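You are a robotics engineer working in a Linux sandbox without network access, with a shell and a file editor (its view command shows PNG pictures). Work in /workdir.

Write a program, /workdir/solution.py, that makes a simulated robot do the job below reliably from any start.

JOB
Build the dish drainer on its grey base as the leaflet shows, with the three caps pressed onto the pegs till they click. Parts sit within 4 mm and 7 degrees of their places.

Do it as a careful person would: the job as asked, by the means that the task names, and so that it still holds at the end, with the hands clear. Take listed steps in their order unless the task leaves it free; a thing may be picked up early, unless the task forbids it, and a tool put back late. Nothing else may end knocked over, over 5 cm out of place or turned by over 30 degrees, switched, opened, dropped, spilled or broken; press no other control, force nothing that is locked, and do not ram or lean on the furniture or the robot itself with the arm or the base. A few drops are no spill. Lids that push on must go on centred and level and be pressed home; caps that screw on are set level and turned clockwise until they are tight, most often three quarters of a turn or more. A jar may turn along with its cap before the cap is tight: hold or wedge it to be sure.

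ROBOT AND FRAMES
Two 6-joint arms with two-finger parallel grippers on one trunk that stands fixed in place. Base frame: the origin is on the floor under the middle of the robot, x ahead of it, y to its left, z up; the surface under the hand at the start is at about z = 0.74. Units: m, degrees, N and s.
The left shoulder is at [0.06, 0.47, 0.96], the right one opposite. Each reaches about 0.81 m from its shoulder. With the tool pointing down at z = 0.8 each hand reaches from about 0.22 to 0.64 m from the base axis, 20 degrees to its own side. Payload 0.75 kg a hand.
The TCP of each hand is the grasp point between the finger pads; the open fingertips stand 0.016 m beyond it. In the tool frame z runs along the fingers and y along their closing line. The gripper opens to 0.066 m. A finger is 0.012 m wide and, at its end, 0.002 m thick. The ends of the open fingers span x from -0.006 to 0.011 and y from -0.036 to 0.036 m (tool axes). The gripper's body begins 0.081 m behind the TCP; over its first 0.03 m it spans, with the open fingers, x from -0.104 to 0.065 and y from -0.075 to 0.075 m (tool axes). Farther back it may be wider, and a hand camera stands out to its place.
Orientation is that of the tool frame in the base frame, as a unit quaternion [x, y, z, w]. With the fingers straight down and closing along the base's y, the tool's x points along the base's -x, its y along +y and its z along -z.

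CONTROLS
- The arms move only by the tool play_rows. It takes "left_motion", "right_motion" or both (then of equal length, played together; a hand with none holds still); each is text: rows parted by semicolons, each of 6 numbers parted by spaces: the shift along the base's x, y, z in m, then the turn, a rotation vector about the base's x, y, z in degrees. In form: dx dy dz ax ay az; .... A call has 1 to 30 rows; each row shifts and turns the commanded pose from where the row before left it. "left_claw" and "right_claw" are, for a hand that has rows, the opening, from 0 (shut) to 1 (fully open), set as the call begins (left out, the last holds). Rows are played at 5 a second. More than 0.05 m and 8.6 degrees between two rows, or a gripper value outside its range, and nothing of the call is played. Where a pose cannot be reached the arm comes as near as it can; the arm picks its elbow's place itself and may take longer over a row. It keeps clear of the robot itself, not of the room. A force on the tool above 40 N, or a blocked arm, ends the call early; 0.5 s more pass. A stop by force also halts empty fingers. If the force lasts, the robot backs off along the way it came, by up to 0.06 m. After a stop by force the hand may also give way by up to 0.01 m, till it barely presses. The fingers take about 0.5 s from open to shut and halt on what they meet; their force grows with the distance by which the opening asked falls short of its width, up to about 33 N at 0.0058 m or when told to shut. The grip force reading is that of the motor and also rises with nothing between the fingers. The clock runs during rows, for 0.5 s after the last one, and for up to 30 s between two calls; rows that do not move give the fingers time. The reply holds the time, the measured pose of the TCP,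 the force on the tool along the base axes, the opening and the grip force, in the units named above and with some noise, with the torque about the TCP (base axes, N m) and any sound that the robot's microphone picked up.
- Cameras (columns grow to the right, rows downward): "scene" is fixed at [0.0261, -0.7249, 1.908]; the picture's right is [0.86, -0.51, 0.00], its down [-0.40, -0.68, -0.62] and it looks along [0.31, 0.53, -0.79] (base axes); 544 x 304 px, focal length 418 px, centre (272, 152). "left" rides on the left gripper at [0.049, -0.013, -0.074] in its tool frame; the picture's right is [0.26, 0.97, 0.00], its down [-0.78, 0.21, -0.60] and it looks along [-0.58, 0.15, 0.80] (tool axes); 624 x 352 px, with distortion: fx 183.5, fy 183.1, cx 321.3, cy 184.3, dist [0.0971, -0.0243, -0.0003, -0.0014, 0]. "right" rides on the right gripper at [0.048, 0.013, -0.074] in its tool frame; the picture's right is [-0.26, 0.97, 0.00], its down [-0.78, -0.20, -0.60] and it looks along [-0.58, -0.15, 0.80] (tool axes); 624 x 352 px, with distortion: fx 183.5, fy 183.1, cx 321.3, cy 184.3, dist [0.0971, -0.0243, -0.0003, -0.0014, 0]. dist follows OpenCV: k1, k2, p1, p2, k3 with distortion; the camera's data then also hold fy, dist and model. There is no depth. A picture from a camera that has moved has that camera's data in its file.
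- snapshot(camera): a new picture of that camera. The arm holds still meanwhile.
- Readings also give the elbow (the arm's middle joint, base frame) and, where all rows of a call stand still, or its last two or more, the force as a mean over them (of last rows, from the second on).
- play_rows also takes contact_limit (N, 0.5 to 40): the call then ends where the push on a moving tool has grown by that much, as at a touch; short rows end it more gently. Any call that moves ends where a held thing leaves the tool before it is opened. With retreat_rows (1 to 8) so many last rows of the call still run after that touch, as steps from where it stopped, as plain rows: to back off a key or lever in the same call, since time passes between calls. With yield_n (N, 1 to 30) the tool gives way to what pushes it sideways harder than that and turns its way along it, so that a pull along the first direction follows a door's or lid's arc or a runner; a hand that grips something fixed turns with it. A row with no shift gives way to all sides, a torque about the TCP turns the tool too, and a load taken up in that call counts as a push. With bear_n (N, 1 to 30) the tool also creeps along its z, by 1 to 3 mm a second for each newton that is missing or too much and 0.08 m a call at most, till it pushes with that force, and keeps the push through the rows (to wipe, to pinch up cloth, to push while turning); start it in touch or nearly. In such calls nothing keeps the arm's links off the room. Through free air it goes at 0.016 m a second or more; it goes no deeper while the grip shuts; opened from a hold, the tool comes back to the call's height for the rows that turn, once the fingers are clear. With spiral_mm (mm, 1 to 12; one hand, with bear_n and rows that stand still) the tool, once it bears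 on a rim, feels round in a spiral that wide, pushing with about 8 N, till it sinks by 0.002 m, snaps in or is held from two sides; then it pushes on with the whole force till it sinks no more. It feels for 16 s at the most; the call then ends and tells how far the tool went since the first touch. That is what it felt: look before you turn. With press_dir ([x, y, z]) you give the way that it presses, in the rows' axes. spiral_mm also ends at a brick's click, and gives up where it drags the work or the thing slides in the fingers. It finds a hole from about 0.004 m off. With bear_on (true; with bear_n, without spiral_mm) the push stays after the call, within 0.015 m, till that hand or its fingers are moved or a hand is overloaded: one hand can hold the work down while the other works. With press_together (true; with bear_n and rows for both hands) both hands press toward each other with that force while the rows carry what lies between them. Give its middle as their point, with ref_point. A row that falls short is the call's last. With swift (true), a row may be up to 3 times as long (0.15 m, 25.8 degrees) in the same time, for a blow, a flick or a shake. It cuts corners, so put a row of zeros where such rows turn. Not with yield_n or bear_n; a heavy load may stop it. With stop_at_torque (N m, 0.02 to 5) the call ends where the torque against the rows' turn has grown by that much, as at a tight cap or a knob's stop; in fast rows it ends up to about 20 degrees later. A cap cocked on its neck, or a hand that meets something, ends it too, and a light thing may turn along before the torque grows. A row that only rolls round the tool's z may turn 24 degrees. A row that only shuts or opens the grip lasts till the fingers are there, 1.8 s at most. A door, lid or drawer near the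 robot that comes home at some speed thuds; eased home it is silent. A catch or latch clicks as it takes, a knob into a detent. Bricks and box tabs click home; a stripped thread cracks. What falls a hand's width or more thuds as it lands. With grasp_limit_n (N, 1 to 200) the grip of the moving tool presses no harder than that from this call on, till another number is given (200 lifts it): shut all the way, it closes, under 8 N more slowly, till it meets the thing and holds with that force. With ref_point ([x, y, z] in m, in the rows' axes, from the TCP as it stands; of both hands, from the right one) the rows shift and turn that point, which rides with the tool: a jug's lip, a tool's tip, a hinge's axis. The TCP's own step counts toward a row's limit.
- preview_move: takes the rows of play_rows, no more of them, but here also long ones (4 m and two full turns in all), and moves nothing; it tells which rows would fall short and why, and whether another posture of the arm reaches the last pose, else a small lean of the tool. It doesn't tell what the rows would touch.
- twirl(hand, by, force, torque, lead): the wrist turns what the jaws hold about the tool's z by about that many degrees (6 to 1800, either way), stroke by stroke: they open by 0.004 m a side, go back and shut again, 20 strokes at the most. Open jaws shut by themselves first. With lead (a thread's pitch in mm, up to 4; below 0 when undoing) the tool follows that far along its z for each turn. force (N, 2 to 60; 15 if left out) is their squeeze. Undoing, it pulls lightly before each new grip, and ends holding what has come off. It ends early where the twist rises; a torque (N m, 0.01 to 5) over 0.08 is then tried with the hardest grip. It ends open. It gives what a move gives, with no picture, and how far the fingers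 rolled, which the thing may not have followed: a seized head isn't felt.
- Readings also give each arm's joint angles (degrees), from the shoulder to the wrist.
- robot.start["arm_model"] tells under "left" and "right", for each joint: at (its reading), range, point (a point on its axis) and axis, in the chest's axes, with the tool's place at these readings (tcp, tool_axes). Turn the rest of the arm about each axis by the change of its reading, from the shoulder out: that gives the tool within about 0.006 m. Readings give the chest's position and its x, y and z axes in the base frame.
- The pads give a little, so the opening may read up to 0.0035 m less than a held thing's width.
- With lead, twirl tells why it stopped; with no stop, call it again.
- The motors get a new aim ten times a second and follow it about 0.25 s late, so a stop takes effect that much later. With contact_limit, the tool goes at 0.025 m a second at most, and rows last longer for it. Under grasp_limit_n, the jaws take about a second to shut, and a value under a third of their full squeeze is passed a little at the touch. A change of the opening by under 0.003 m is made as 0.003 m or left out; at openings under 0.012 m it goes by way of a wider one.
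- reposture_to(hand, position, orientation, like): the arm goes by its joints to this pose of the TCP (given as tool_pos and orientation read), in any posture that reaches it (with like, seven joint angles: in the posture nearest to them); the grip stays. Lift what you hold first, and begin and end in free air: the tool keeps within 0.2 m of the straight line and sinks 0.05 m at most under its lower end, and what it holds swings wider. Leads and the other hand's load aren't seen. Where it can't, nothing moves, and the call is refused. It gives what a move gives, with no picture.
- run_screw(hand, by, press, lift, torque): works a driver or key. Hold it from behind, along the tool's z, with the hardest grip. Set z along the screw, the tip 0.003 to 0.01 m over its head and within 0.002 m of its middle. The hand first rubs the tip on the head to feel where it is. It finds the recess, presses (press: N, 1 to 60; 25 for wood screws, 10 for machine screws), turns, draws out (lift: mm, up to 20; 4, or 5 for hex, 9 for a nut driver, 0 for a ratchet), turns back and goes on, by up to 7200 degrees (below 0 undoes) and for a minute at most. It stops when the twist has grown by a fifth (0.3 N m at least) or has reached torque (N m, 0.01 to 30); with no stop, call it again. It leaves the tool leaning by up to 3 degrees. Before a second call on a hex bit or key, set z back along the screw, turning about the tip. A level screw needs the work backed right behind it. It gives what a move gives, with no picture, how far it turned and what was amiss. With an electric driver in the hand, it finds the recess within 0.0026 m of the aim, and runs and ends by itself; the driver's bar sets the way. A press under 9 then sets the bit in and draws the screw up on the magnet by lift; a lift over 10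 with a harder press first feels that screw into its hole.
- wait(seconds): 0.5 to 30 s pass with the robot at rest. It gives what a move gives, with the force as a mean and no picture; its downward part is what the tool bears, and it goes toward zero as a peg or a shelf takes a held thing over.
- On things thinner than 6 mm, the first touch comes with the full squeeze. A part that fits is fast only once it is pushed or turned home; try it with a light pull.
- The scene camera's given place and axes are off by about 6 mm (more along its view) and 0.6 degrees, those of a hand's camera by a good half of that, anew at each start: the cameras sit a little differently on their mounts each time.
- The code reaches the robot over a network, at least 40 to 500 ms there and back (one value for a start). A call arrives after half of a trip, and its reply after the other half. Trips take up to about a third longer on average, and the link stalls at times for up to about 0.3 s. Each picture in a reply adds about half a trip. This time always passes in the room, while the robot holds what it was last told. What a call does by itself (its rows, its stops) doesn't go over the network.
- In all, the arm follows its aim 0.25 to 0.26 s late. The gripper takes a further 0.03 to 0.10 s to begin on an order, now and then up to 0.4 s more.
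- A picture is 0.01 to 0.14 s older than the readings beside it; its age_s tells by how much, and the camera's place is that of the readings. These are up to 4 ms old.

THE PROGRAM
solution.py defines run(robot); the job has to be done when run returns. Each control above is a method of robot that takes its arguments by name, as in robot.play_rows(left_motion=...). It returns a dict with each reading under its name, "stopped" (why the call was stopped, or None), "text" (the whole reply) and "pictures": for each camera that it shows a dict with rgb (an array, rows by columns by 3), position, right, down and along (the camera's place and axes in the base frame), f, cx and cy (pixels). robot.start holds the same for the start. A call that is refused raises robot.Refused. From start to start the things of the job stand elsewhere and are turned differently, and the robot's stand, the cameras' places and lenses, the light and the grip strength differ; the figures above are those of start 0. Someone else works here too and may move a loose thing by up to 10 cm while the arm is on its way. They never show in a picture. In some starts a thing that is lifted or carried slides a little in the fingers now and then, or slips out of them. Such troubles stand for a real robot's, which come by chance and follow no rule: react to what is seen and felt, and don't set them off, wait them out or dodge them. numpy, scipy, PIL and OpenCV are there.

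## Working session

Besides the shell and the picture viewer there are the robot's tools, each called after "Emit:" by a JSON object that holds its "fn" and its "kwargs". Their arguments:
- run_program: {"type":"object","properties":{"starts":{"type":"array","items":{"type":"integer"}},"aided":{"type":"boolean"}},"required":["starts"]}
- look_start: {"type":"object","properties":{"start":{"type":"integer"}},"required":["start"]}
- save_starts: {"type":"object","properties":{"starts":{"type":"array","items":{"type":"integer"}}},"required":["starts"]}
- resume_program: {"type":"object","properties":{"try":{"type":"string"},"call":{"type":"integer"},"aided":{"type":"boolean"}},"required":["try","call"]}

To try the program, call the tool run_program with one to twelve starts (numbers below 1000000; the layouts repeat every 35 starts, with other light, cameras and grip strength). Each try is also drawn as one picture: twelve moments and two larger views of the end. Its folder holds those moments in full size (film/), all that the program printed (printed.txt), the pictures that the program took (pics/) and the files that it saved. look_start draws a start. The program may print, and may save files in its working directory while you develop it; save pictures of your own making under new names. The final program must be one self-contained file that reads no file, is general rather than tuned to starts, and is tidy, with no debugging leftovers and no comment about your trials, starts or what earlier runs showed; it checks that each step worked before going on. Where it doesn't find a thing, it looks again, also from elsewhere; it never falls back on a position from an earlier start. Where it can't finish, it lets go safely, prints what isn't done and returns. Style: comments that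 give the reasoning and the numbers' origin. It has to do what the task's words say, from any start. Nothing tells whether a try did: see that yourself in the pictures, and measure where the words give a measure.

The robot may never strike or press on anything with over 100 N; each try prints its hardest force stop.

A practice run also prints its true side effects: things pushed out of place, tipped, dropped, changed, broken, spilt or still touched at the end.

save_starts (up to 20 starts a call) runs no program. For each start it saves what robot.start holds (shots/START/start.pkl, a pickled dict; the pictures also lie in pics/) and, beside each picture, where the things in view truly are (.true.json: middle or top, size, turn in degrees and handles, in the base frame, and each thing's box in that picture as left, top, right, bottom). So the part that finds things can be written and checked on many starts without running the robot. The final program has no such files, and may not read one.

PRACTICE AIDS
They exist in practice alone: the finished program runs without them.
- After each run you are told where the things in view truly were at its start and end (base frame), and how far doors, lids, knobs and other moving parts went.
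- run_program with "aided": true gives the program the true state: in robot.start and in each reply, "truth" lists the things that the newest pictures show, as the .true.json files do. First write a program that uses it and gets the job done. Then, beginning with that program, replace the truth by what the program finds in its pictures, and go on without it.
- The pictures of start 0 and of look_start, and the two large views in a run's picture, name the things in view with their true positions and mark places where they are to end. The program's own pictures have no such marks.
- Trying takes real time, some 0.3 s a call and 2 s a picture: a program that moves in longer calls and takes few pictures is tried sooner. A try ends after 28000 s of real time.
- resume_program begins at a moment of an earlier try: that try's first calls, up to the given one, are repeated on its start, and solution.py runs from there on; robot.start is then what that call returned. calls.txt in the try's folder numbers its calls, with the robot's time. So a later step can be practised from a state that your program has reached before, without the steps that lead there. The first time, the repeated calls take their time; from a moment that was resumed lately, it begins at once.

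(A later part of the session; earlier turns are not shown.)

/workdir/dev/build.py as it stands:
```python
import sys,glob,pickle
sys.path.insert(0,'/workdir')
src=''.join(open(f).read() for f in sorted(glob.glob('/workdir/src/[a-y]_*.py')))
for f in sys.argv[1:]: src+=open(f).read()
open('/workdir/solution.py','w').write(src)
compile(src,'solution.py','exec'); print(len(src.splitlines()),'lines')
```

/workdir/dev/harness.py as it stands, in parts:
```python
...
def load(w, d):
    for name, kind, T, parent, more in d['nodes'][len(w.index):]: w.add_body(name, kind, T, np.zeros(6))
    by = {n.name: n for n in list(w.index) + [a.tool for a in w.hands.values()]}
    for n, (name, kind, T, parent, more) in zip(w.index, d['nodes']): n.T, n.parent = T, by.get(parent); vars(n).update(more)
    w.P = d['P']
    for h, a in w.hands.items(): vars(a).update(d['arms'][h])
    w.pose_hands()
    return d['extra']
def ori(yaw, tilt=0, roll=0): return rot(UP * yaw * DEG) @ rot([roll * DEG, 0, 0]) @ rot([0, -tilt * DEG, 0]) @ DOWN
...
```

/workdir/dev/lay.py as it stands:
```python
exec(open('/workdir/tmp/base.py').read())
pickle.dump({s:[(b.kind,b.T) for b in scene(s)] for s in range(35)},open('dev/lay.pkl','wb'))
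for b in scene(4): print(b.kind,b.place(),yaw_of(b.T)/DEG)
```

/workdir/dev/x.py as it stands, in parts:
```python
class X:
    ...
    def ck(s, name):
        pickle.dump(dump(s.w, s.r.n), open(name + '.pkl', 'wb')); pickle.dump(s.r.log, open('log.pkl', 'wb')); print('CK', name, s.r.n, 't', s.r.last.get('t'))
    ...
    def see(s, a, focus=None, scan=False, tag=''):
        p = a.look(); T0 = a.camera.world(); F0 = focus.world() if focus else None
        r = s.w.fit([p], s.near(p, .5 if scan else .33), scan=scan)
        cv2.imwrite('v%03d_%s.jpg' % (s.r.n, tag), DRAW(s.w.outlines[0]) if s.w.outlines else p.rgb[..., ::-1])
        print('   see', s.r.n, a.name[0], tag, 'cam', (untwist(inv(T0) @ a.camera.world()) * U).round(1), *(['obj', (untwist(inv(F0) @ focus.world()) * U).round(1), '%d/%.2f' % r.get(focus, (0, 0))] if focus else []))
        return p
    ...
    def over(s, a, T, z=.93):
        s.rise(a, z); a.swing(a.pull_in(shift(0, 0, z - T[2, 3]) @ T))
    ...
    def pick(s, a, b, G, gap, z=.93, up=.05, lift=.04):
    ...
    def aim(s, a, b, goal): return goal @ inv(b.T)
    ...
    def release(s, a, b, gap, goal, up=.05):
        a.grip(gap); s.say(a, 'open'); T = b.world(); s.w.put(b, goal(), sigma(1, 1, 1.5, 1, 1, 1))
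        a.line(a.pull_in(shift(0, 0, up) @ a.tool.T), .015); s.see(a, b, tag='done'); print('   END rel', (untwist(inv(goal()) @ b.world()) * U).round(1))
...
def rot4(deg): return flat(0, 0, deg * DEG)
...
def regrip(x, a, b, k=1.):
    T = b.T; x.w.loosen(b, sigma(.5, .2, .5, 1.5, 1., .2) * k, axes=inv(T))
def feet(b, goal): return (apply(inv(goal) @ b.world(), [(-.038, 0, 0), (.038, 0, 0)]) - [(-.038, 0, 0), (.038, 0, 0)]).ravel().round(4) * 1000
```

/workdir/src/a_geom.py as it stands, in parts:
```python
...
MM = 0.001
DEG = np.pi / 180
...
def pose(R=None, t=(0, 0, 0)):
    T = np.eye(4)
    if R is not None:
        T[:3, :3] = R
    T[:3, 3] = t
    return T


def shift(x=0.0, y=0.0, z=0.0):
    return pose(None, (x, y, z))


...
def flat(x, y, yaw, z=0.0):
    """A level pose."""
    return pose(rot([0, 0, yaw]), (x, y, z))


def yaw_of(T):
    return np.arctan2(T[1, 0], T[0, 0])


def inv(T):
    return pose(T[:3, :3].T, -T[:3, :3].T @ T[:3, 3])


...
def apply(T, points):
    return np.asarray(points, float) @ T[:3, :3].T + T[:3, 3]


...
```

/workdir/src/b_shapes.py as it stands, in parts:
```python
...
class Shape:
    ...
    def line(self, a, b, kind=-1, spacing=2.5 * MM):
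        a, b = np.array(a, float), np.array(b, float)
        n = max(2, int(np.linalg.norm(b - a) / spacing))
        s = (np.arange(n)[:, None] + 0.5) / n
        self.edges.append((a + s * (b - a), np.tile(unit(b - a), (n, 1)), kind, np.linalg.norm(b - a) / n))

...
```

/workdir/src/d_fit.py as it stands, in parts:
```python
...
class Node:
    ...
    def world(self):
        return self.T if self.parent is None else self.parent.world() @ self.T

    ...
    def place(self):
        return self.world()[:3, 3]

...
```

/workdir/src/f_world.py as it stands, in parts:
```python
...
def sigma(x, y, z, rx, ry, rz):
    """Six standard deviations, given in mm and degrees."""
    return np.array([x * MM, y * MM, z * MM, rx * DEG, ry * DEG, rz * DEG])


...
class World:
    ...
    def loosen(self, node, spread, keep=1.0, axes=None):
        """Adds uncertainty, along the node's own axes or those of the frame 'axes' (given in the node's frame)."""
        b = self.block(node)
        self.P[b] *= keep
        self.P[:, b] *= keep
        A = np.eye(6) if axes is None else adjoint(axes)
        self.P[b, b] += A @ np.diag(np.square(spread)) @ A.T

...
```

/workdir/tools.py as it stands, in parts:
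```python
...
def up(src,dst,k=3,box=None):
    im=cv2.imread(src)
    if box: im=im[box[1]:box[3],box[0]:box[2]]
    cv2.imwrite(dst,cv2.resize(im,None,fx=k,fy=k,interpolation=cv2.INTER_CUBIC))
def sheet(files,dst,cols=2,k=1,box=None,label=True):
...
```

```bash
cd /workdir; python3 -c "
from tools import *
up('start0/pics/000_scene.png','tmp/a.png',2.5)"; python3 tmp/lay.py | head -80; python3 -c "
import json
d=json.load(open('/workdir/shots/4/pics/000_scene.true.json'))
print({k:v for k,v in d.items() if k!='things'})
for t in d['things']: print(t)
" | cut -c1-330
```

```text
0: drab (516,93,-89) notb (489,570,-70) (390,482,-82) hoor (450,293,-1) (498,336,0) pegr (475,400,0) cutc (356,-331) pegc (333,34) hoops5 [ 532. -219.  794.] -85 pegs3 z0 0.740  chest 0.9598 sh [0.06, 0.47]
1: drab (542,83,180) notb (555,384,-79) (596,524,44) hoor (503,230,2) (564,281,2) pegr (558,328,0) cutc (418,-115) pegc (518,-445) hoops5 [ 573. -294.  794.] -85 pegs3 z0 0.740  chest 0.9601 sh [0.06, 0.47]
2: drab (395,-8,-93) notb (408,345,-91) (465,483,148) hoor (474,197,-1) (451,258,-1) pegr (425,300,0) cutc (399,-529) pegc (562,-89) hoops5 [ 498. -332.  794.] -89 pegs3 z0 0.740  chest 0.96 sh [0.06, 0.47]
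3: drab (364,-19,-93) notb (438,351,-95) (533,445,59) hoor (430,192,-5) (425,245,0) pegr (393,299,1) cutc (485,-543) pegc (383,-276) hoops5 [ 552. -333.  794.] -90 pegs3 z0 0.740  chest 0.9598 sh [0.06, 0.47]
4: drab (459,38,-92) notb (370,420,-103) (410,515,-87) hoor (407,253,0) (433,302,2) pegr (426,356,1) cutc (325,-261) pegc (286,-378) hoops5 [ 535. -318.  794.] -86 pegs3 z0 0.740  chest 0.9602 sh [0.06, 0.47]
5: drab (516,-60,-93) notb (520,305,-90) (527,424,-156) hoor (488,147,-2) (498,199,3) pegr (499,257,3) cutc (452,-608) pegc (357,-146) hoops5 [ 577. -365.  794.] -87 pegs3 z0 0.740  chest 0.9599 sh [0.06, 0.47]
6: drab (524,45,-88) notb (502,455,-98) (547,507,-91) hoor (511,267,-9) (547,380,-177) pegr (567,583,166) cutc (421,-437) pegc (361,-36) hoops5 [ 625. -273.  794.] -71 pegs3 z0 0.740  chest 0.9601 sh [0.06, 0.47]
7: drab (564,-13,-92) notb (490,340,-92) (502,447,-68) hoor (583,199,-2) (525,245,0) pegr (641,285,180) cutc (393,-81) pegc (469,-396) hoops5 [ 631. -370.  794.] -100 pegs3 z0 0.740  chest 0.9602 sh [0.06, 0.47]
8: drab (450,106,176) notb (392,455,99) (523,589,-73) hoor (469,292,0) (410,338,-2) pegr (415,389,1) cutc (294,-136) pegc (337,-361) hoops5 [ 510. -235.  794.] -90 pegs3 z0 0.740  chest 0.96 sh [0.06, 0.47]
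9: drab (428,0,-90) notb (411,372,90) (410,463,70) hoor (424,202,1) (425,245,0) pegr (438,310,-2) cutc (311,-291) pegc (341,-426) hoops5 [ 521. -304.  794.] -77 pegs3 z0 0.740  chest 0.9601 sh [0.06, 0.47]
10: drab (567,44,-89) notb (581,409,-102) (525,502,78) hoor (516,237,0) (547,295,-5) pegr (525,350,0) cutc (399,-257) pegc (600,-162) hoops5 [ 648. -326.  794.] -90 pegs3 z0 0.740  chest 0.9599 sh [0.06, 0.47]
11: drab (411,72,177) notb (442,409,-89) (511,513,125) hoor (465,247,-2) (425,295,0) pegr (438,361,3) cutc (340,-294) pegc (262,-319) hoops5 [ 551. -247.  794.] -92 pegs3 z0 0.740  chest 0.9599 sh [0.06, 0.47]
12: drab (389,-59,-87) notb (450,352,-97) (351,444,83) hoor (413,151,-3) (421,206,1) pegr (429,266,0) cutc (313,-281) pegc (325,-538) hoops5 [ 546. -374.  794.] -86 pegs3 z0 0.740  chest 0.96 sh [0.06, 0.47]
13: drab (403,-21,-97) notb (486,396,-86) (339,473,-84) hoor (403,195,3) (375,245,0) pegr (406,294,-3) cutc (293,-523) pegc  hoops5 [ 431. -351.  794.] -97 pegs3 z0 0.740 {'hoop holder'} chest 0.9599 sh [0.06, 0.47]
14: drab (422,58,166) notb (519,470,86) (445,610,114) hoor (489,276,2) (505,353,1) pegr (481,396,-1) cutc (349,-208) pegc (340,-270) hoops5 [ 516. -236.  794.] -83 pegs3 z0 0.740  chest 0.9602 sh [0.06, 0.47]
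15: drab (504,138,-86) notb (482,494,-91) (444,636,30) hoor (509,346,3) (532,398,-2) pegr (513,442,1) cutc (551,-351) pegc (411,-262) hoops5 [ 592. -168.  794.] -88 pegs3 z0 0.740  chest 0.96 sh [0.06, 0.47]
16: drab (436,-20,-92) notb (420,355,-90) (441,416,97) hoor (420,221,-4) (417,514,19) pegr (405,293,5) cutc (326,-245) pegc (517,-534) hoops5 [ 541. -325.  794.] -84 pegs3 z0 0.740  chest 0.96 sh [0.06, 0.47]
17: drab (396,100,8) notb (315,506,-84) (526,579,-134) hoor (365,319,-14) (366,400,-2) pegr (375,450,0) cutc (282,-383) pegc (311,-196) hoops5 [ 473. -200.  794.] -101 pegs3 z0 0.740  chest 0.96 sh [0.06, 0.47]
18: drab (550,14,-6) notb (459,409,-84) (549,516,100) hoor (505,248,2) (525,295,0) pegr (521,359,0) cutc (487,-502) pegc (444,-197) hoops5 [ 635. -292.  794.] -76 pegs3 z0 0.740  chest 0.9601 sh [0.06, 0.47]
19: drab (570,-20,-93) notb (526,386,-92) (507,504,-35) hoor (531,199,-2) (621,260,0) pegr (553,308,1) cutc (408,-276) pegc (388,-144) hoops5 [ 603. -337.  794.] -98 pegs3 z0 0.740  chest 0.9598 sh [0.06, 0.47]
20: drab (433,54,-87) notb (442,625,-94) (437,532,-80) hoor (428,266,-6) (403,333,-3) pegr (376,411,9) cutc (283,-272) pegc (269,-88) hoops5 [ 524. -275.  794.] -101 pegs3 z0 0.740  chest 0.96 sh [0.06, 0.47]
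21: drab (508,-9,91) notb (486,356,-86) (415,498,163) hoor (463,197,0) (456,249,4) pegr (546,313,0) cutc (381,-492) pegc (386,-310) hoops5 [ 603. -340.  794.] -90 pegs3 z0 0.740  chest 0.9601 sh [0.06, 0.47]
22: drab (412,-81,-89) notb (482,330,-85) (326,381,-92) hoor (425,141,1) (407,233,-166) pegr (443,442,175) cutc (370,-374) pegc (354,-446) hoops5 [ 556. -413.  794.] -95 pegs3 z0 0.740  chest 0.9598 sh [0.06, 0.47]
23: drab (623,98,-90) notb (570,505,-90) (599,553,92) hoor (621,330,1) (439,142,-92) pegr (576,435,10) cutc (427,-205) pegc (470,-94) hoops5 [ 642. -202.  794.] -90 pegs3 z0 0.740  chest 0.9602 sh [0.06, 0.47]
24: drab (539,-64,-88) notb (485,434,66) (592,335,-100) hoor (553,146,1) (525,200,4) pegr (521,273,-2) cutc (367,-289) pegc (426,-401) hoops5 [ 611. -415.  794.] -114 pegs3 z0 0.740  chest 0.9599 sh [0.06, 0.47]
25: drab (559,135,-86) notb (486,505,-85) (534,619,-111) hoor (538,342,-2) (566,391,-2) pegr (626,443,0) cutc (448,-352) pegc (379,184) hoops5 [ 616. -178.  794.] -89 pegs3 z0 0.740  chest 0.96 sh [0.06, 0.47]
26: drab (417,69,-4) notb (483,249,-90) (420,587,-128) hoor (416,295,1) (425,350,-2) pegr (448,398,-1) cutc (264,-215) pegc (357,-97) hoops5 [ 510. -219.  794.] -91 pegs3 z0 0.740  chest 0.9599 sh [0.06, 0.47]
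27: drab (444,142,-88) notb (370,647,75) (429,583,-91) hoor (425,340,0) (425,416,0) pegr (495,499,-175) cutc (351,-372) pegc (266,42) hoops5 [ 471. -180.  794.] -94 pegs3 z0 0.740  chest 0.9602 sh [0.06, 0.47]
28: drab (414,-9,-6) notb (447,517,103) (320,412,79) hoor (444,168,-4) (407,234,5) pegr (476,319,7) cutc (312,-366) pegc (278,-227) hoops5 [ 548. -310.  794.] -100 pegs3 z0 0.740  chest 0.9599 sh [0.06, 0.47]
29: drab (429,61,89) notb (356,584,-85) (367,515,-83) hoor (417,303,-2) (409,359,-1) pegr (437,448,-4) cutc (339,-377) pegc (358,-216) hoops5 [ 532. -267.  794.] -92 pegs3 z0 0.740  chest 0.96 sh [0.06, 0.47]
30: drab (543,126,-84) notb (491,503,90) (643,563,79) hoor (512,335,-2) (493,407,-1) pegr (525,450,0) cutc (441,-405) pegc (373,176) hoops5 [ 651. -197.  794.] -91 pegs3 z0 0.740  chest 0.9599 sh [0.06, 0.47]
31: drab (528,-16,89) notb (460,351,-91) (668,481,-154) hoor (503,196,4) (529,246,0) pegr (510,309,1) cutc (582,-508) pegc (361,-344) hoops5 [ 610. -335.  794.] -90 pegs3 z0 0.740  chest 0.96 sh [0.06, 0.47]
32: drab (372,120,-4) notb (304,472,-91) (501,551,-65) hoor (389,287,1) (389,343,1) pegr (385,402,1) cutc (562,-376) pegc (220,-99) hoops5 [ 407. -158.  794.] -68 pegs3 z0 0.740  chest 0.9599 sh [0.06, 0.47]
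33: drab (597,39,-92) notb (616,404,-84) (473,527,-49) hoor (582,241,1) (656,291,-1) pegr (603,335,-1) cutc (741,-362) pegc (450,-241) hoops5 [ 612. -270.  794.] -85 pegs3 z0 0.740  chest 0.96 sh [0.06, 0.47]
34: drab (436,53,84) notb (370,405,-90) (358,515,-124) hoor (218,97,88) (399,278,8) pegr (411,360,-180) cutc (260,-187) pegc (346,-166) hoops5 [ 508. -323.  794.] -96 pegs3 z0 0.740  chest 0.9599 sh [0.06, 0.47]
{'drainer base': {(0.33, 0.23, 0.02, 0)}, 'notched bearer': {(0.02, 0.2, 0.026, 0)}, 'hoop rail': {(0.3, 0.022, 0.028, 0)}, 'peg rail': {(0.3, 0.022, 0.043, 0)}, 'plate hoop': {(0.013, 0.084, 0.098, 0)}, 'glass peg': {(0.014, 0.014, 0.11, 0)}, 'cutlery cup': {(0.055, 0.055, 0.089, 0)}, 'peg cap': {(0.018, 0.018, 0.018, 0)}, 'hoop holder': {(0.22, 0.165, 0.024, 0)}}
{'time_s': 0.0}
{'name': 'drainer base', 'centre': [0.459, 0.038, 0.75], 'size': [0.33, 0.23, 0.02], 'yaw': -92.0, 'tilt': 0, 'foot_top_z': [0.74, 0.76], 'box': [223, 116, 302, 184]}
{'name': 'notched bearer', 'centre': [0.37, 0.42, 0.753], 'size': [0.02, 0.2, 0.026], 'yaw': -103.0, 'tilt': 0, 'foot_top_z': [0.74, 0.766], 'box': [218, 211, 268, 252]}
{'name': 'notched bearer', 'centre': [0.41, 0.515, 0.753], 'size': [0.02, 0.2, 0.026], 'yaw': -87.0, 'tilt': 0, 'foot_top_z': [0.74, 0.766], 'box': [187, 237, 247, 268]}
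{'name': 'hoop rail', 'centre': [0.407, 0.253, 0.754], 'size': [0.3, 0.022, 0.028], 'yaw': 0.0, 'tilt': 0, 'foot_top_z': [0.74, 0.768], 'box': [218, 171, 293, 206]}
{'name': 'hoop rail', 'centre': [0.433, 0.302, 0.754], 'size': [0.3, 0.022, 0.028], 'yaw': 2.0, 'tilt': 0, 'foot_top_z': [0.74, 0.768], 'box': [204, 180, 281, 214]}
{'name': 'peg rail', 'centre': [0.426, 0.356, 0.761], 'size': [0.3, 0.022, 0.043], 'yaw': 1.0, 'tilt': 0, 'foot_top_z': [0.74, 0.783], 'box': [198, 191, 277, 228]}
{'name': 'plate hoop', 'centre': [0.528, -0.23, 0.794], 'size': [0.013, 0.084, 0.098], 'yaw': -86.0, 'tilt': 0, 'foot_top_z': [0.745, 0.843], 'box': [266, 90, 282, 107]}
{'name': 'plate hoop', 'centre': [0.531, -0.274, 0.794], 'size': [0.013, 0.084, 0.098], 'yaw': -86.0, 'tilt': 0, 'foot_top_z': [0.745, 0.843], 'box': [269, 86, 285, 101]}
{'name': 'plate hoop', 'centre': [0.535, -0.318, 0.794], 'size': [0.013, 0.084, 0.098], 'yaw': -86.0, 'tilt': 0, 'foot_top_z': [0.745, 0.843], 'box': [272, 81, 287, 96]}
{'name': 'plate hoop', 'centre': [0.538, -0.361, 0.794], 'size': [0.013, 0.084, 0.098], 'yaw': -86.0, 'tilt': 0, 'foot_top_z': [0.745, 0.843], 'box': [274, 76, 290, 92]}
{'name': 'plate hoop', 'centre': [0.541, -0.405, 0.794], 'size': [0.013, 0.084, 0.098], 'yaw': -86.0, 'tilt': 0, 'foot_top_z': [0.745, 0.843], 'box': [277, 72, 292, 87]}
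{'name': 'glass peg', 'centre': [0.437, -0.259, 0.8], 'size': [0.014, 0.014, 0.11], 'yaw': -86.0, 'tilt': 0, 'foot_top_z': [0.745, 0.855], 'box': [292, 90, 296, 107]}
{'name': 'glass peg', 'centre': [0.442, -0.325, 0.8], 'size': [0.014, 0.014, 0.11], 'yaw': -86.0, 'tilt': 0, 'foot_top_z': [0.745, 0.855], 'box': [295, 83, 299, 99]}
{'name': 'glass peg', 'centre': [0.447, -0.39, 0.8], 'size': [0.014, 0.014, 0.11], 'yaw': -86.0, 'tilt': 0, 'foot_top_z': [0.745, 0.855], 'box': [298, 76, 302, 92]}
{'name': 'cutlery cup', 'centre': [0.325, -0.261, 0.785], 'size': [0.055, 0.055, 0.089], 'yaw': -74.0, 'tilt': 0, 'foot_top_z': [0.74, 0.829], 'box': [309, 98, 322, 119]}
{'name': 'peg cap', 'centre': [0.286, -0.378, 0.749], 'size': [0.018, 0.018, 0.018], 'yaw': 116.0, 'tilt': 0, 'foot_top_z': [0.74, 0.758]}
```

View /workdir/tmp/a.png

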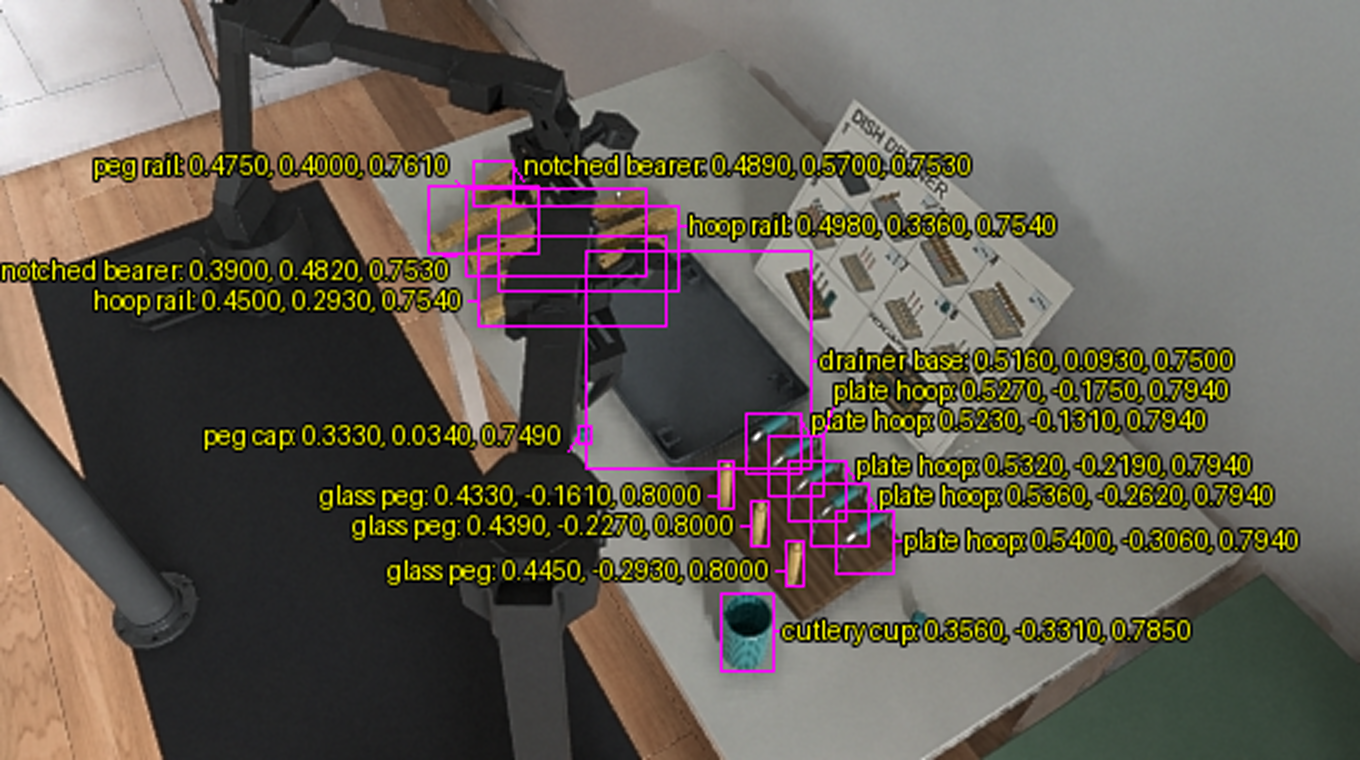

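```bash
cd /workdir; ls runs/015_start4/*.jpg | head -8; python3 -c "
from tools import *
f=sorted(glob.glob('runs/015_start4/v*.jpg'))
sheet(f[3:5],'tmp/a.png',1,1)"; cat runs/015_start4/printed.txt | head -30 | cut -c1-250
```

```text
runs/015_start4/v333_pre.jpg
runs/015_start4/v338_at.jpg
runs/015_start4/v345_held.jpg
runs/015_start4/v349_show.jpg
runs/015_start4/v352_hover.jpg
runs/015_start4/v361_show.jpg
runs/015_start4/v368_show.jpg
runs/015_start4/v375_show.jpg
PICK right hoop6 reach 0.476
   see 333 r pre cam [ 0.9  0.5  0.2 -0.1 -0.   0. ] obj [ 0.   0.  -0.   0.1  0.  -0. ] 18/0.87
   see 338 r at cam [-0.1  0.3  0.2 -0.  -0.   0. ] obj [ 0. -0. -0.  0.  0.  0.] 18/0.83
   at 342 miss [ 1.3 -0.6  0.4 -0.3 -0.1  0.1] F [-8.5 -3.5  0.6] gap 0.0299 lead [-0.28 -0.75 -0.75  0.17 -0.12 -0.38] 
   shut 343 miss [ 1.6 -0.6  0.5 -0.3 -0.1  0.1] F [-6.4 -2.5  1.7] gap 0.0097 lead [-0.26 -0.78 -0.67  0.17 -0.15 -0.36] 
   see 345 r held cam [-0.1  0.1 -0.1 -0.  -0.  -0. ] obj [-0.9  0.  -0.   0.   0.7  0.2] 7/1.00
   see 349 r show cam [ 0.1  0.4  0.2  0.   0.1 -0.1] obj [ 1.3 -0.  -0.1 -0.2 -0.4  0.1] 19/0.93
CK shown 349 t None
   see 352 r hover cam [-0.1 -0.1  0.   0.   0.  -0. ] obj [-0.   0.1 -0.1  0.  -0.   0.1] 15/0.95
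PECK 0 0 [ 0.4 -1.  -1.3  0.4 -1.  -1.2] [ 0.1  0.  -5.6  0.1 -0.  -5.6] [-4.4 -8.4  1. ]
  deeper 0.012 [  0.1   1.6 -12.3   0.1   1.4 -12.1] [2.1 2.6 2.7]
  deeper 0.018 [  0.6   2.3 -17.6   0.6   2.5 -17.2] [0.6 2.6 3.9]
  deeper 0.024 [  1.7   5.1 -18.2   1.7   5.3 -17.5] [-3.7 -1.4  7. ]
  deeper 0.028 [  2.5   9.7 -19.    2.5  10.2 -17.9] [ 2.   6.1 10.1]
   see 361 r show cam [-0.1 -0.2 -0.2  0.   0.  -0. ] obj [-0.1 -0.4  0.3 -0.2 -0.  -0. ] 19/0.54
PECK 0 1 [ 0.6 -0.1 -0.9  0.6 -0.7 -0.8] [ 1.3  4.2 -2.1  1.3  4.1 -1.4] [2.7 6.5 7.9]
   see 368 r show cam [-0.1 -0.1 -0.   0.   0.  -0. ] obj [0.  0.1 0.2 0.2 0.  0.1] 19/0.48
PECK 0 -1 [-1.5 -2.5  0.3 -1.5 -2.4 -0. ] [ 1.4  0.5 -1.7  1.4  0.7 -1.4] [-0.4 -0.5  6.5]
   see 375 r show cam [-0.1  0.  -0.1  0.   0.  -0. ] obj [-0.5  0.   0.2  0.1  0.3  0.2] 17/0.36
PECK 1 0 [-0.1 -0.3  0.8 -0.1 -0.7  0.7] [ 2.6  1.8 -1.9  2.6  1.8 -1.7] [1.  5.3 6.6]
   see 382 r show cam [-0. -0. -0. -0.  0. -0.] obj [ 0.1  0.2  0.1  0.1 -0.1  0.1] 16/0.56
PECK -1 0 [-1.3  0.4  3.6 -1.3  0.5  3.6] [-0.   1.3 -2.  -0.   1.6 -1.6] [ 1.2 -0.1  3.8]
   see 389 r show cam [-0. -0. -0. -0.  0. -0.] obj [-0.2  0.6  0.1  0.3  0.1  0.2] 17/0.45
PECK 0 2 [ 0.4  0.9 -0.3  0.4  0.7 -0.4] [ 1.1  3.5 -2.2  1.1  3.4 -2.1] [3.3 5.8 6.3]
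   see 396 r show cam [-0.   0.  -0.1  0.   0.  -0. ] obj [-0.2  0.4  0.1  0.3  0.1  0.1] 17/0.47
PECK 0 -2 [-0.1 -4.   1.1 -0.1 -4.5  0.9] [ 1.   0.5 -2.8  1.   0.3 -2.6] [2.7 7.2 6.4]
   see 403 r show cam [ 0.  -0.1 -0.   0.   0.   0. ] obj [-0.1  0.6  0.1  0.3  0.   0. ] 19/0.46
PECK 2 0 [ 0.9 -0.3  0.1  0.9 -1.  -0.2] [ 2.5  1.9 -3.3  2.5  1.3 -3.2] [3.6 9.5 9. ]
   see 410 r show cam [-0.1  0.  -0.  -0.   0.  -0. ] obj [-0.1  0.1  0.3  0.2  0.   0.1] 17/0.49
PECK -2 0 [-2.5 -0.7  2.6 -2.5 -0.7  2.5] [-2.7  3.1 -4.7 -2.7  3.3 -4.4] [5.1 9.8 7.4]
```

View /workdir/tmp/a.png

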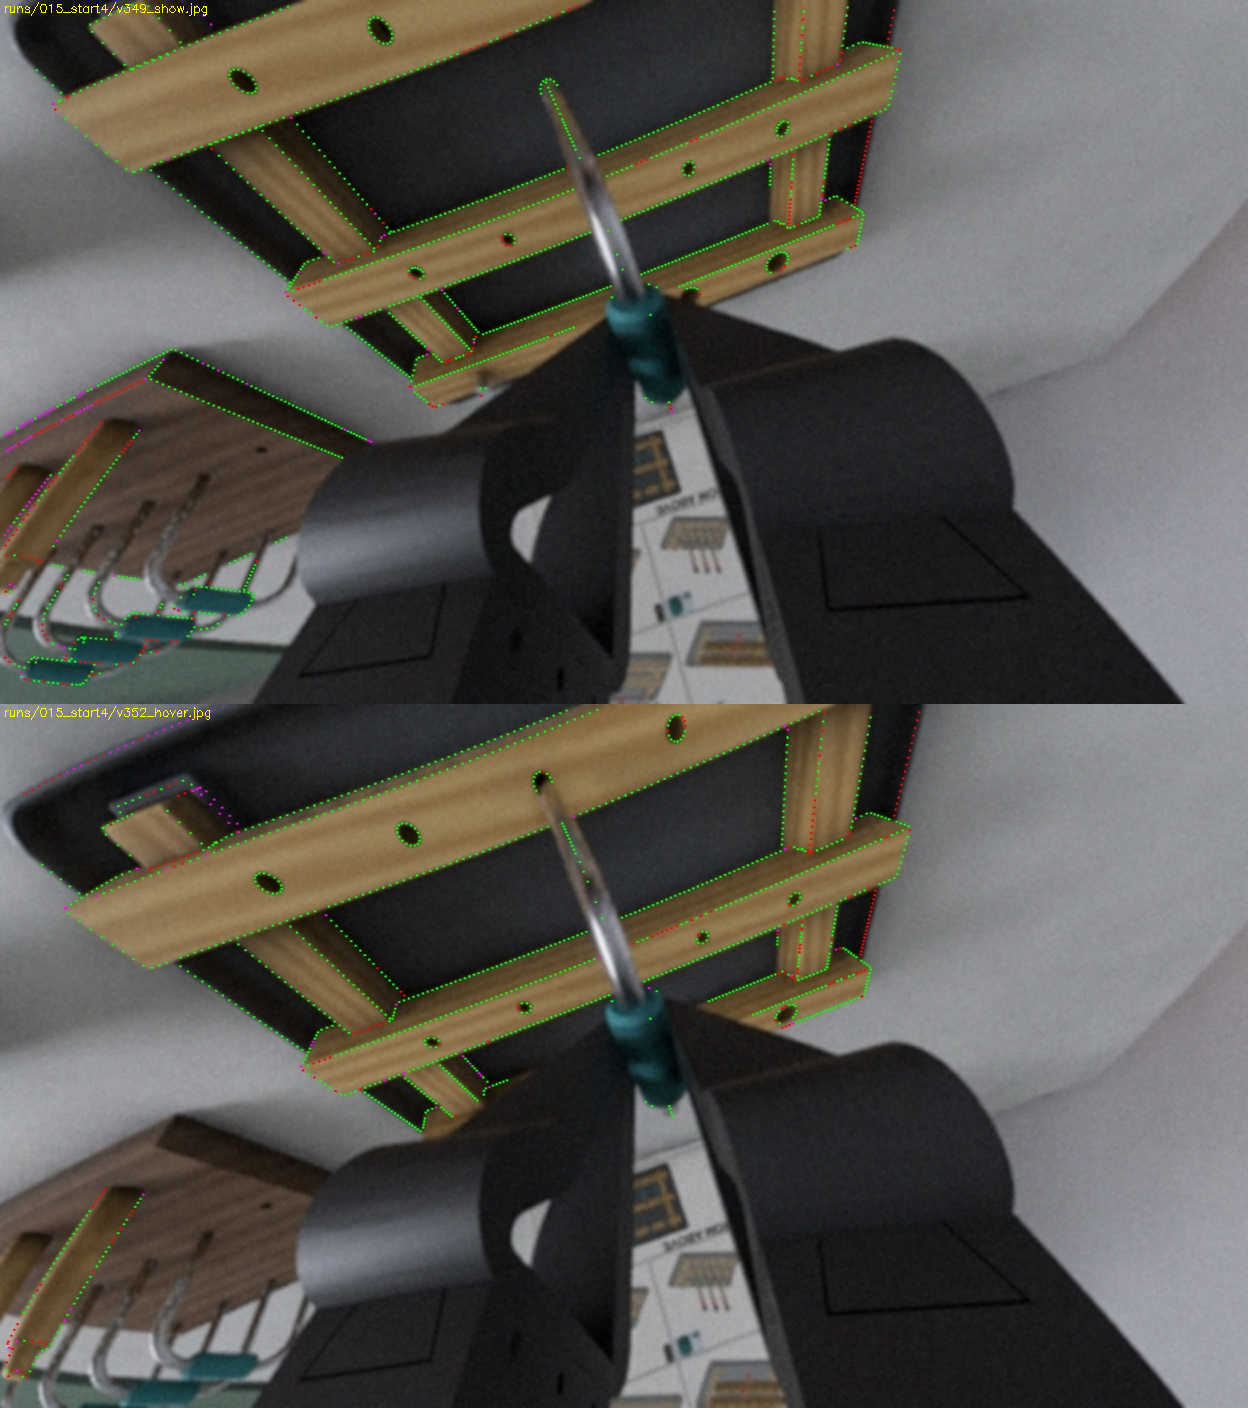

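```bash
cd /workdir; cat > dev/e1.py <<'EOF'
START, CK = 4, ('015_start4', 'shown')
REACH = .596
def main(x, w, L, R, tray):
    b = x.B['hoop'][0]; rails = sorted(x.B['hoop rail'], key=lambda b: b.place()[0])
    def goal(i=0, depth=.0, dx=0, dy=0):
        A, B = (apply(r.world(), (i * .048, 0, .028)) for r in rails)
        return flat(*((A + B) / 2)[:2], np.arctan2(*(B - A)[1::-1]), .785 - depth) @ shift(dx * MM, dy * MM)
    for n, (dx, dy) in enumerate(((0, 1), (0, -1), (1, 0), (-1, 0), (0, 2), (0, -2), (2, 0), (-2, 0), (0, 3), (0, -3), (3, 0), (-3, 0), (0, 0))):
        if n:
            R.line(x.aim(R, b, goal(depth=-.03, dx=22)), .02); regrip(x, R, b, 2.5); x.see(R, b, True, 'show')
        R.line(x.aim(R, b, goal(depth=-.012, dx=dx, dy=dy)), .02)
        R.line(x.aim(R, b, goal(depth=-.008, dx=dx, dy=dy)), .02)
        R.line(x.aim(R, b, goal(depth=-.004, dx=dx, dy=dy)), .02); f0 = feet(b, goal())
        R.line(x.aim(R, b, goal(depth=.004, dx=dx, dy=dy)), .002, learn=False); f1 = feet(b, goal()); F = R.force
        f2 = f1
        if f1[2] < -2.2:
            R.line(x.aim(R, b, goal(depth=.010, dx=dx, dy=dy)), .002, learn=False); f2 = feet(b, goal())
        print('PECK', dx, dy, f0[:3], f1[:3], F, f2, R.force)
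        R.line(shift(0, 0, .008 - feet(b, goal())[2] * MM) @ R.tool.T, .004, learn=False)
EOF
python3 dev/build.py dev/harness.py dev/x.py dev/e1.py
```

```text
1155 lines
```

Emit:
{"fn": "resume_program", "kwargs": {"try": "015_start4", "call": 349}}

```text
start 4: the program ran to its end; ended at 528 s after 93 calls; force stops 0; side effects: drainer hoop0 is still touched; picture: runs/016_start4/film.png
truly, at the start (base frame, m): drainer base middle [0.459, 0.038, 0.75], turned -92.0 degrees; notched bearer middle [0.37, 0.42, 0.753], turned -103.0 degrees; notched bearer middle [0.41, 0.515, 0.753], turned -87.0 degrees; hoop rail middle [0.407, 0.253, 0.754], turned 0.0 degrees; hoop rail middle [0.433, 0.302, 0.754], turned 2.0 degrees; peg rail middle [0.426, 0.356, 0.761], turned 1.0 degrees; plate hoop middle [0.528, -0.23, 0.794], turned -86.0 degrees; plate hoop middle [0.531, -0.274, 0.794], turned -86.0 degrees; plate hoop middle [0.535, -0.318, 0.794], turned -86.0 degrees; plate hoop middle [0.538, -0.361, 0.794], turned -86.0 degrees; plate hoop middle [0.541, -0.405, 0.794], turned -86.0 degrees; glass peg middle [0.437, -0.259, 0.8], turned -86.0 degrees; glass peg middle [0.442, -0.325, 0.8], turned -86.0 degrees; glass peg middle [0.447, -0.39, 0.8], turned -86.0 degrees; cutlery cup middle [0.325, -0.261, 0.785], turned -74.0 degrees; peg cap middle [0.286, -0.378, 0.749], turned 116.0 degrees
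truly, at the end (base frame, m): drainer base middle [0.409, 0.044, 0.75], turned -91.0 degrees; notched bearer middle [0.411, 0.163, 0.759], turned -91.0 degrees; notched bearer middle [0.406, -0.077, 0.759], turned -91.0 degrees; hoop rail middle [0.333, 0.045, 0.771], turned -91.0 degrees; hoop rail middle [0.409, 0.043, 0.771], turned -91.0 degrees; peg rail middle [0.485, 0.042, 0.778], turned -91.0 degrees; plate hoop middle [0.371, 0.043, 0.842], turned -92.0 degrees; plate hoop middle [0.531, -0.274, 0.794], turned -86.0 degrees; plate hoop middle [0.534, -0.318, 0.794], turned -86.0 degrees; plate hoop middle [0.538, -0.362, 0.794], turned -86.0 degrees; plate hoop middle [0.541, -0.405, 0.794], turned -86.0 degrees; glass peg middle [0.437, -0.259, 0.8], turned -86.0 degrees; glass peg middle [0.442, -0.325, 0.8], turned -86.0 degrees; cutlery cup middle [0.325, -0.261, 0.785], turned -74.0 degrees; peg cap middle [0.247, -0.108, 0.749], turned 126.0 degrees; leaflet middle [0.764, 0.06, 0.873], turned -97.0 degrees
  0.9  3.9 -0.4] [ -5.7 -11.2   2.6]
   see 356 r show cam [-0.2  0.1 -0.   0.   0.  -0. ] obj [-0.6 -2.2  0.1 -1.3  0.4  0. ] 19/0.91
PECK 0 -1 [-0.1 -1.9  3. ] [ 0.7  0.3 -1.2] [2.2 3.8 6.8] [ 0.7  0.3 -1.2  0.7  0.4 -0.7] [2.2 3.8 6.8]
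   see 363 r show cam [-0.1 -0.1  0.1  0.   0.  -0. ] obj [ 0.  -2.2 -0.  -1.3  0.  -0.2] 21/0.94
PECK 1 0 [ 2.2 -0.1  4.3] [ 0.3 -0.7 -5.3] [0.9 1.2 2.5] [  0.3  -0.8 -10.3   0.3  -0.5 -10.4] [2.  2.2 2.4]
   see 371 r show cam [-0.1 -0.1 -0.1  0.   0.  -0. ] obj [-0.2 -0.2 -0.  -0.1  0.1  0.1] 21/0.86
PECK -1 0 [ 0.5 -0.7  4.5] [ 0.1 -0.1 -4.8] [ 0.  -0.6  2.9] [ -0.1   0.1 -10.8  -0.1  -0.  -10.5] [-0.6 -1.   2.1]
   see 379 r show cam [-0.1 -0.  -0.1  0.   0.  -0. ] obj [-0.2 -0.2 -0.  -0.2  0.2  0. ] 19/0.91
PECK 0 2 [1.  1.5 4.4] [-0.8  0.5 -5.2] [0.4 2.2 3.1] [  0.1   0.2 -11.1   0.1  -0.2 -11.4] [-0.1  0.5  1.4]
   see 387 r show cam [ 0.  -0.1 -0.1 -0.   0.   0. ] obj [-0.1 -0.3 -0.  -0.2  0.  -0. ] 21/1.00
PECK 0 -2 [-0.2 -3.   1.4] [ 0.3 -1.  -1.7] [-2.9 -3.5  3.3] [ 0.3 -1.  -1.7  0.3 -1.2 -1.8] [-2.9 -3.5  3.3]
   see 394 r show cam [-0.   0.  -0.1  0.  -0.  -0. ] obj [-0.2  0.1  0.1  0.   0.1  0.1] 20/0.95
PECK 2 0 [2.  0.1 4.3] [ 3.5  1.5 -0.6] [1.1 1.8 4.2] [ 3.5  1.5 -0.6  3.5  1.3 -0.2] [1.1 1.8 4.2]
   see 401 r show cam [ 0.1  0.1  0.1 -0.   0.  -0. ] obj [-0.3 -1.3  0.2 -0.8  0.2  0. ] 19/0.82
PECK -2 0 [-2.9  0.1  4.7] [-2.   1.5 -1. ] [1.7 3.9 6.3] [-2.   1.5 -1.  -2.   1.5 -0.8] [1.7 3.9 6.3]
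   see 408 r show cam [-0.  -0.2 -0.1  0.   0.  -0. ] obj [-1.  -1.7  0.2 -1.1  0.5 -0. ] 18/0.84
PECK 0 3 [-1.2  3.4  3.1] [ 0.3  6.1 -0.3] [0.3 2.6 5. ] [ 0.3  6.1 -0.3  0.3  6.4 -0.1] [0.3 2.6 5. ]
   see 415 r show cam [-0.1  0.  -0.1  0.   0.  -0. ] obj [-0.5 -0.3  0.1 -0.1  0.3  0.2] 17/0.90
PECK 0 -3 [-0.7 -5.2  0.5] [ 1.4 -1.8 -0.6] [ -6.7 -11.5   2. ] [ 1.4 -1.8 -0.6  1.4 -1.7 -0.3] [ -6.7 -11.5   2. ]
   see 422 r show cam [ 0.  -0.1  0.  -0.   0.  -0. ] obj [-0.3  0.   0.  -0.   0.2  0.1] 17/0.90
PECK 3 0 [ 1.8 -1.2  2.2] [ 3.6  1.9 -0.3] [0.7 1.9 3.5] [ 3.6  1.9 -0.3  3.6  1.9 -0.2] [0.7 1.9 3.5]
   see 429 r show cam [-0.2  0.1 -0.  -0.  -0.  -0. ] obj [-0.2 -0.4  0.1 -0.1  0.   0. ] 17/0.93
PECK -3 0 [-4.7 -0.9  1.3] [-2.3  2.6 -0.6] [0.  0.  6.3] [-2.3  2.6 -0.6 -2.3  2.5 -0.5] [0.  0.  6.3]
   see 436 r show cam [ 0.1 -0.1  0.   0.   0.   0. ] obj [-0.6  0.   0.1 -0.1  0.3  0.2] 18/0.89
PECK 0 0 [-0.2  0.6  3.1] [-0.7 -0.2 -3.5] [1.4 0.9 2. ] [ -0.3   0.2 -10.5  -0.3  -0.1 -10.4] [0.9 0.9 3. ]
```

```bash
cd /workdir; cat > dev/e1.py <<'EOF'
START, CK = 4, ('013_start4', 'drv')
REACH = .596
def foot(b, goal): return (inv(goal) @ b.world())[:3, 3].round(4) * 1000
def main(x, w, L, R, tray):
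    b = x.B['peg'][0]; rail = x.B['peg rail'][0]
    def goal(depth=.0, dx=0, dy=0):
        return flat(*apply(rail.world(), (.024, 0, .028))[:2], 49 * DEG, .785 - depth) @ shift(dx * MM, dy * MM)
    b.T = b.T @ rot4(-yaw_of(b.T) / DEG + 0)
    G = pose(ori(0, 27, 0), (0, 0, .086))
    x.pick(R, b, G, .03, z=.97); x.over(R, x.aim(R, b, goal()), 1.)
    for n, (dx, dy) in enumerate(((0, 0), (0, 1), (0, -1), (1, 0), (-1, 0), (0, 2), (0, -2), (2, 0), (-2, 0), (0, 3), (3, 0), (0, 0))):
        R.line(x.aim(R, b, goal(depth=-.02, dx=-45)), .02); x.w.loosen(b, sigma(.5, .2, .5, .3, 2, .2), axes=inv(b.T)); x.see(R, b, True, 'show')
        if n == 0: x.ck('shown')
        R.line(x.aim(R, b, goal(depth=-.012, dx=dx, dy=dy)), .02)
        R.line(x.aim(R, b, goal(depth=-.008, dx=dx, dy=dy)), .02)
        if n == 0: x.see(R, b, tag='hover')
        R.line(x.aim(R, b, goal(depth=-.004, dx=dx, dy=dy)), .02); f0 = foot(b, goal())
        R.line(x.aim(R, b, goal(depth=.004, dx=dx, dy=dy)), .002, learn=False); f1 = foot(b, goal()); F = R.force
        f2 = f1
        if f1[2] < -2.2:
            R.line(x.aim(R, b, goal(depth=.010, dx=dx, dy=dy)), .002, learn=False); f2 = foot(b, goal())
        print('PECK', dx, dy, f0, f1, F, f2, R.force)
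        if n == 11 and f2[2] < -6:
            for d in (.014, .018, .021, .024):
                R.line(x.aim(R, b, goal(depth=d)), .003, learn=False); print('  deeper', d, foot(b, goal()), R.force)
            x.release(R, b, .03, lambda: goal(.018), .03); x.ck('peg'); return
        R.line(shift(0, 0, .008 - foot(b, goal())[2] * MM) @ R.tool.T, .004, learn=False)
EOF
python3 dev/build.py dev/harness.py dev/x.py dev/e1.py
```

```text
1163 lines
```

Emit:
{"fn": "resume_program", "kwargs": {"try": "013_start4", "call": 330}}

```text
start 4: the program ran to its end; ended at 526 s after 111 calls; force stops 0; side effects: none; picture: runs/017_start4/film.png
truly, at the start (base frame, m): drainer base middle [0.459, 0.038, 0.75], turned -92.0 degrees; notched bearer middle [0.37, 0.42, 0.753], turned -103.0 degrees; notched bearer middle [0.41, 0.515, 0.753], turned -87.0 degrees; hoop rail middle [0.407, 0.253, 0.754], turned 0.0 degrees; hoop rail middle [0.433, 0.302, 0.754], turned 2.0 degrees; peg rail middle [0.426, 0.356, 0.761], turned 1.0 degrees; plate hoop middle [0.528, -0.23, 0.794], turned -86.0 degrees; plate hoop middle [0.531, -0.274, 0.794], turned -86.0 degrees; plate hoop middle [0.535, -0.318, 0.794], turned -86.0 degrees; plate hoop middle [0.538, -0.361, 0.794], turned -86.0 degrees; plate hoop middle [0.541, -0.405, 0.794], turned -86.0 degrees; glass peg middle [0.437, -0.259, 0.8], turned -86.0 degrees; glass peg middle [0.442, -0.325, 0.8], turned -86.0 degrees; glass peg middle [0.447, -0.39, 0.8], turned -86.0 degrees; cutlery cup middle [0.325, -0.261, 0.785], turned -74.0 degrees; peg cap middle [0.286, -0.378, 0.749], turned 116.0 degrees
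truly, at the end (base frame, m): drainer base middle [0.409, 0.044, 0.75], turned -91.0 degrees; notched bearer middle [0.411, 0.163, 0.759], turned -91.0 degrees; notched bearer middle [0.407, -0.076, 0.759], turned -91.0 degrees; hoop rail middle [0.333, 0.045, 0.771], turned -91.0 degrees; hoop rail middle [0.409, 0.043, 0.771], turned -91.0 degrees; peg rail middle [0.485, 0.042, 0.778], turned -91.0 degrees; glass peg middle [0.485, 0.018, 0.823], turned -35.0 degrees; glass peg middle [0.442, -0.325, 0.8], turned -86.0 degrees; glass peg middle [0.447, -0.39, 0.8], turned -86.0 degrees; cutlery cup middle [0.325, -0.261, 0.785], turned -74.0 degrees; peg cap middle [0.247, -0.108, 0.749], turned 126.0 degrees; leaflet middle [0.764, 0.06, 0.873], turned -97.0 degrees; hoop holder middle [0.507, -0.32, 0.752], turned -86.0 degrees
 show cam [ 0.2  0.2 -0.1 -0.  -0.   0. ] obj [ 1.1  0.1  0.4  0.  -0.7 -0. ] 15/0.83
PECK 0 1 [-1.1  1.5  2.8] [0.5 1.6 0.4] [-3.8 -5.6  4.8] [0.5 1.6 0.4] [-3.8 -5.6  4.8]
   see 365 r show cam [-0.1  0.   0.1 -0.  -0.   0. ] obj [-1.3 -0.2 -0.1 -0.1  0.9 -0. ] 16/0.80
PECK 0 -1 [-1.3 -2.3  2. ] [ 0.5 -1.6  0.4] [0.8 0.7 5.3] [ 0.5 -1.6  0.4] [0.8 0.7 5.3]
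   see 372 r show cam [ 0.1 -0.1 -0.2  0.   0.  -0. ] obj [-1.5  0.  -0.  -0.1  1.  -0. ] 16/0.86
PECK 1 0 [ 0.2 -0.9  2.7] [ 2.3  0.9 -1.5] [1.3 0.9 5.6] [ 2.3  0.9 -1.5] [1.3 0.9 5.6]
   see 379 r show cam [ 0.  -0.   0.1 -0.  -0.   0. ] obj [-0.3 -0.   0.  -0.   0.3 -0. ] 16/0.91
PECK -1 0 [-1.7  1.9  3. ] [1.  2.3 0.3] [-2.7 -1.7  5. ] [1.  2.3 0.3] [-2.7 -1.7  5. ]
   see 386 r show cam [-0. -0. -0.  0. -0.  0.] obj [-1.2  0.   0.1  0.   0.9 -0. ] 17/0.92
PECK 0 2 [-0.1  3.   3.6] [1.2 3.2 0.3] [-4.3 -3.8  6.1] [1.2 3.2 0.3] [-4.3 -3.8  6.1]
   see 393 r show cam [-0.   0.  -0.1 -0.  -0.   0. ] obj [-0.7 -0.1  0.1  0.   0.6 -0. ] 17/0.90
PECK 0 -2 [-1.1 -2.6  2. ] [ 0.6 -2.3  0.5] [-8.7 -9.8  5.1] [ 0.6 -2.3  0.5] [-8.7 -9.8  5.1]
   see 400 r show cam [ 0.1  0.  -0.1  0.  -0.   0. ] obj [-0.9  0.1  0.2 -0.   0.8 -0. ] 18/0.88
PECK 2 0 [ 0.8 -0.6  3.4] [ 1.3  0.4 -4.1] [0.8 1.5 2.6] [ 1.4  0.2 -9.4] [0.9 1.8 4.1]
   see 408 r show cam [ 0.1 -0.1 -0.1  0.  -0.   0. ] obj [-0.3  0.  -0.  -0.   0.3 -0. ] 17/0.92
PECK -2 0 [-1.   0.3  5. ] [-0.1  0.9 -0.9] [-1.1 -1.   4.6] [-0.1  0.9 -0.9] [-1.1 -1.   4.6]
   see 415 r show cam [-0.2 -0.1 -0.1  0.  -0.  -0. ] obj [-0.1 -0.1 -0.2 -0.   0.1 -0. ] 17/0.96
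PECK 0 3 [0.8 2.2 2.9] [0.5 2.2 0.2] [2.  0.7 3.7] [0.5 2.2 0.2] [2.  0.7 3.7]
   see 422 r show cam [ 0.1  0.2  0.  -0.   0.   0. ] obj [-0.6  0.1  0.2  0.   0.6  0. ] 17/0.91
PECK 3 0 [ 1.5 -1.5  3.4] [ 4.5 -0.5  0.8] [-1.9 -3.3  4.7] [ 4.5 -0.5  0.8] [-1.9 -3.3  4.7]
   see 429 r show cam [-0.2 -0.1 -0.1 -0.  -0.  -0. ] obj [-0.2 -0.2 -0.1  0.   0.2  0. ] 17/0.92
PECK 0 0 [-1.   0.4  3.6] [-0.4  0.6 -5. ] [-1.8 -1.7  2.1] [  0.1   0.1 -11.2] [-1.   0.5  3. ]
  deeper 0.014 [  0.5   0.1 -12. ] [10.4  9.2 -2.3]
  deeper 0.018 [  0.5   0.5 -16.2] [-1.6  0.6  6. ]
  deeper 0.021 [  0.7   0.4 -16.2] [-5.2 -4.3  6. ]
  deeper 0.024 [  3.5   0.1 -16.4] [-2.4 -2.7  6.7]
   open 439 F [4.2 2.9 0.1] gap 0.0295 lead [ 0.13 -0.3   0.42  0.42 -0.36 -0.48] 
   see 441 r done cam [ 0.1  0.1  0.  -0.  -0.   0. ] obj [ 0.1 -0.1  0.8 -0.1  0.3 -0. ] 18/0.86
   END rel [ 0.1 -0.1  0.8 -0.1  0.3 -0. ]
CK peg 441 t None
```

```bash
cd /workdir; head -12 runs/017_start4/printed.txt | cut -c1-200; ls runs/017_start4/*.jpg | head -8; python3 -c "
from tools import *
f=sorted(glob.glob('runs/017_start4/v*.jpg'))
sheet([f[1],f[3],f[4],f[-1]],'tmp/a.png',2,.7)"
```

```text
PICK right peg11 reach 0.359
   see 333 r pre cam [ 0.3  0.3  0.1 -0.   0.  -0. ] obj [-0.1  0.   0.  -0.1  0.1  0. ] 16/0.82
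   see 338 r at cam [-0.  -0.   0.2 -0.  -0.  -0. ] obj [-0.   0.  -0.   0.1 -0.   0. ] 16/0.67
   at 342 miss [-1.2 -1.3 -1.3 -0.2  0.3 -0.1] F [ 3.4  0.8 -3.3] gap 0.0299 lead [ 0.38 -1.8  -0.08 -0.29 -0.06  0.37] 
   shut 343 miss [-1.5 -0.6 -0.8 -0.1  0.2 -0.3] F [ 3.3  1.8 -1. ] gap 0.0126 lead [ 0.25 -1.75 -0.05 -0.27 -0.16  0.05] 
   see 345 r held cam [-0.1 -0.2 -0.1  0.  -0.  -0. ] obj [ 0.3 -0.1 -0.1 -0.  -0.4 -0. ] 23/0.57
   see 349 r show cam [-0.2  0.5 -0.1  0.   0.   0. ] obj [ 0.1 -0.1  0.5  0.1  0.1  0. ] 16/0.70
CK shown 349 t None
   see 352 r hover cam [-0.1  0.2  0.1  0.  -0.   0. ] obj [ 0.2 -0.1 -0.   0.1  0.1 -0. ] 18/0.88
PECK 0 0 [-0.  -0.3  4.1] [ 0.3  0.3 -2.3] [2.5 1.9 2.5] [ -0.4   0.3 -11.3] [-0.7  0.3  3.1]
   see 358 r show cam [ 0.2  0.2 -0.1 -0.  -0.   0. ] obj [ 1.1  0.1  0.4  0.  -0.7 -0. ] 15/0.83
PECK 0 1 [-1.1  1.5  2.8] [0.5 1.6 0.4] [-3.8 -5.6  4.8] [0.5 1.6 0.4] [-3.8 -5.6  4.8]
runs/017_start4/v333_pre.jpg
runs/017_start4/v338_at.jpg
runs/017_start4/v345_held.jpg
runs/017_start4/v349_show.jpg
runs/017_start4/v352_hover.jpg
runs/017_start4/v358_show.jpg
runs/017_start4/v365_show.jpg
runs/017_start4/v372_show.jpg
```

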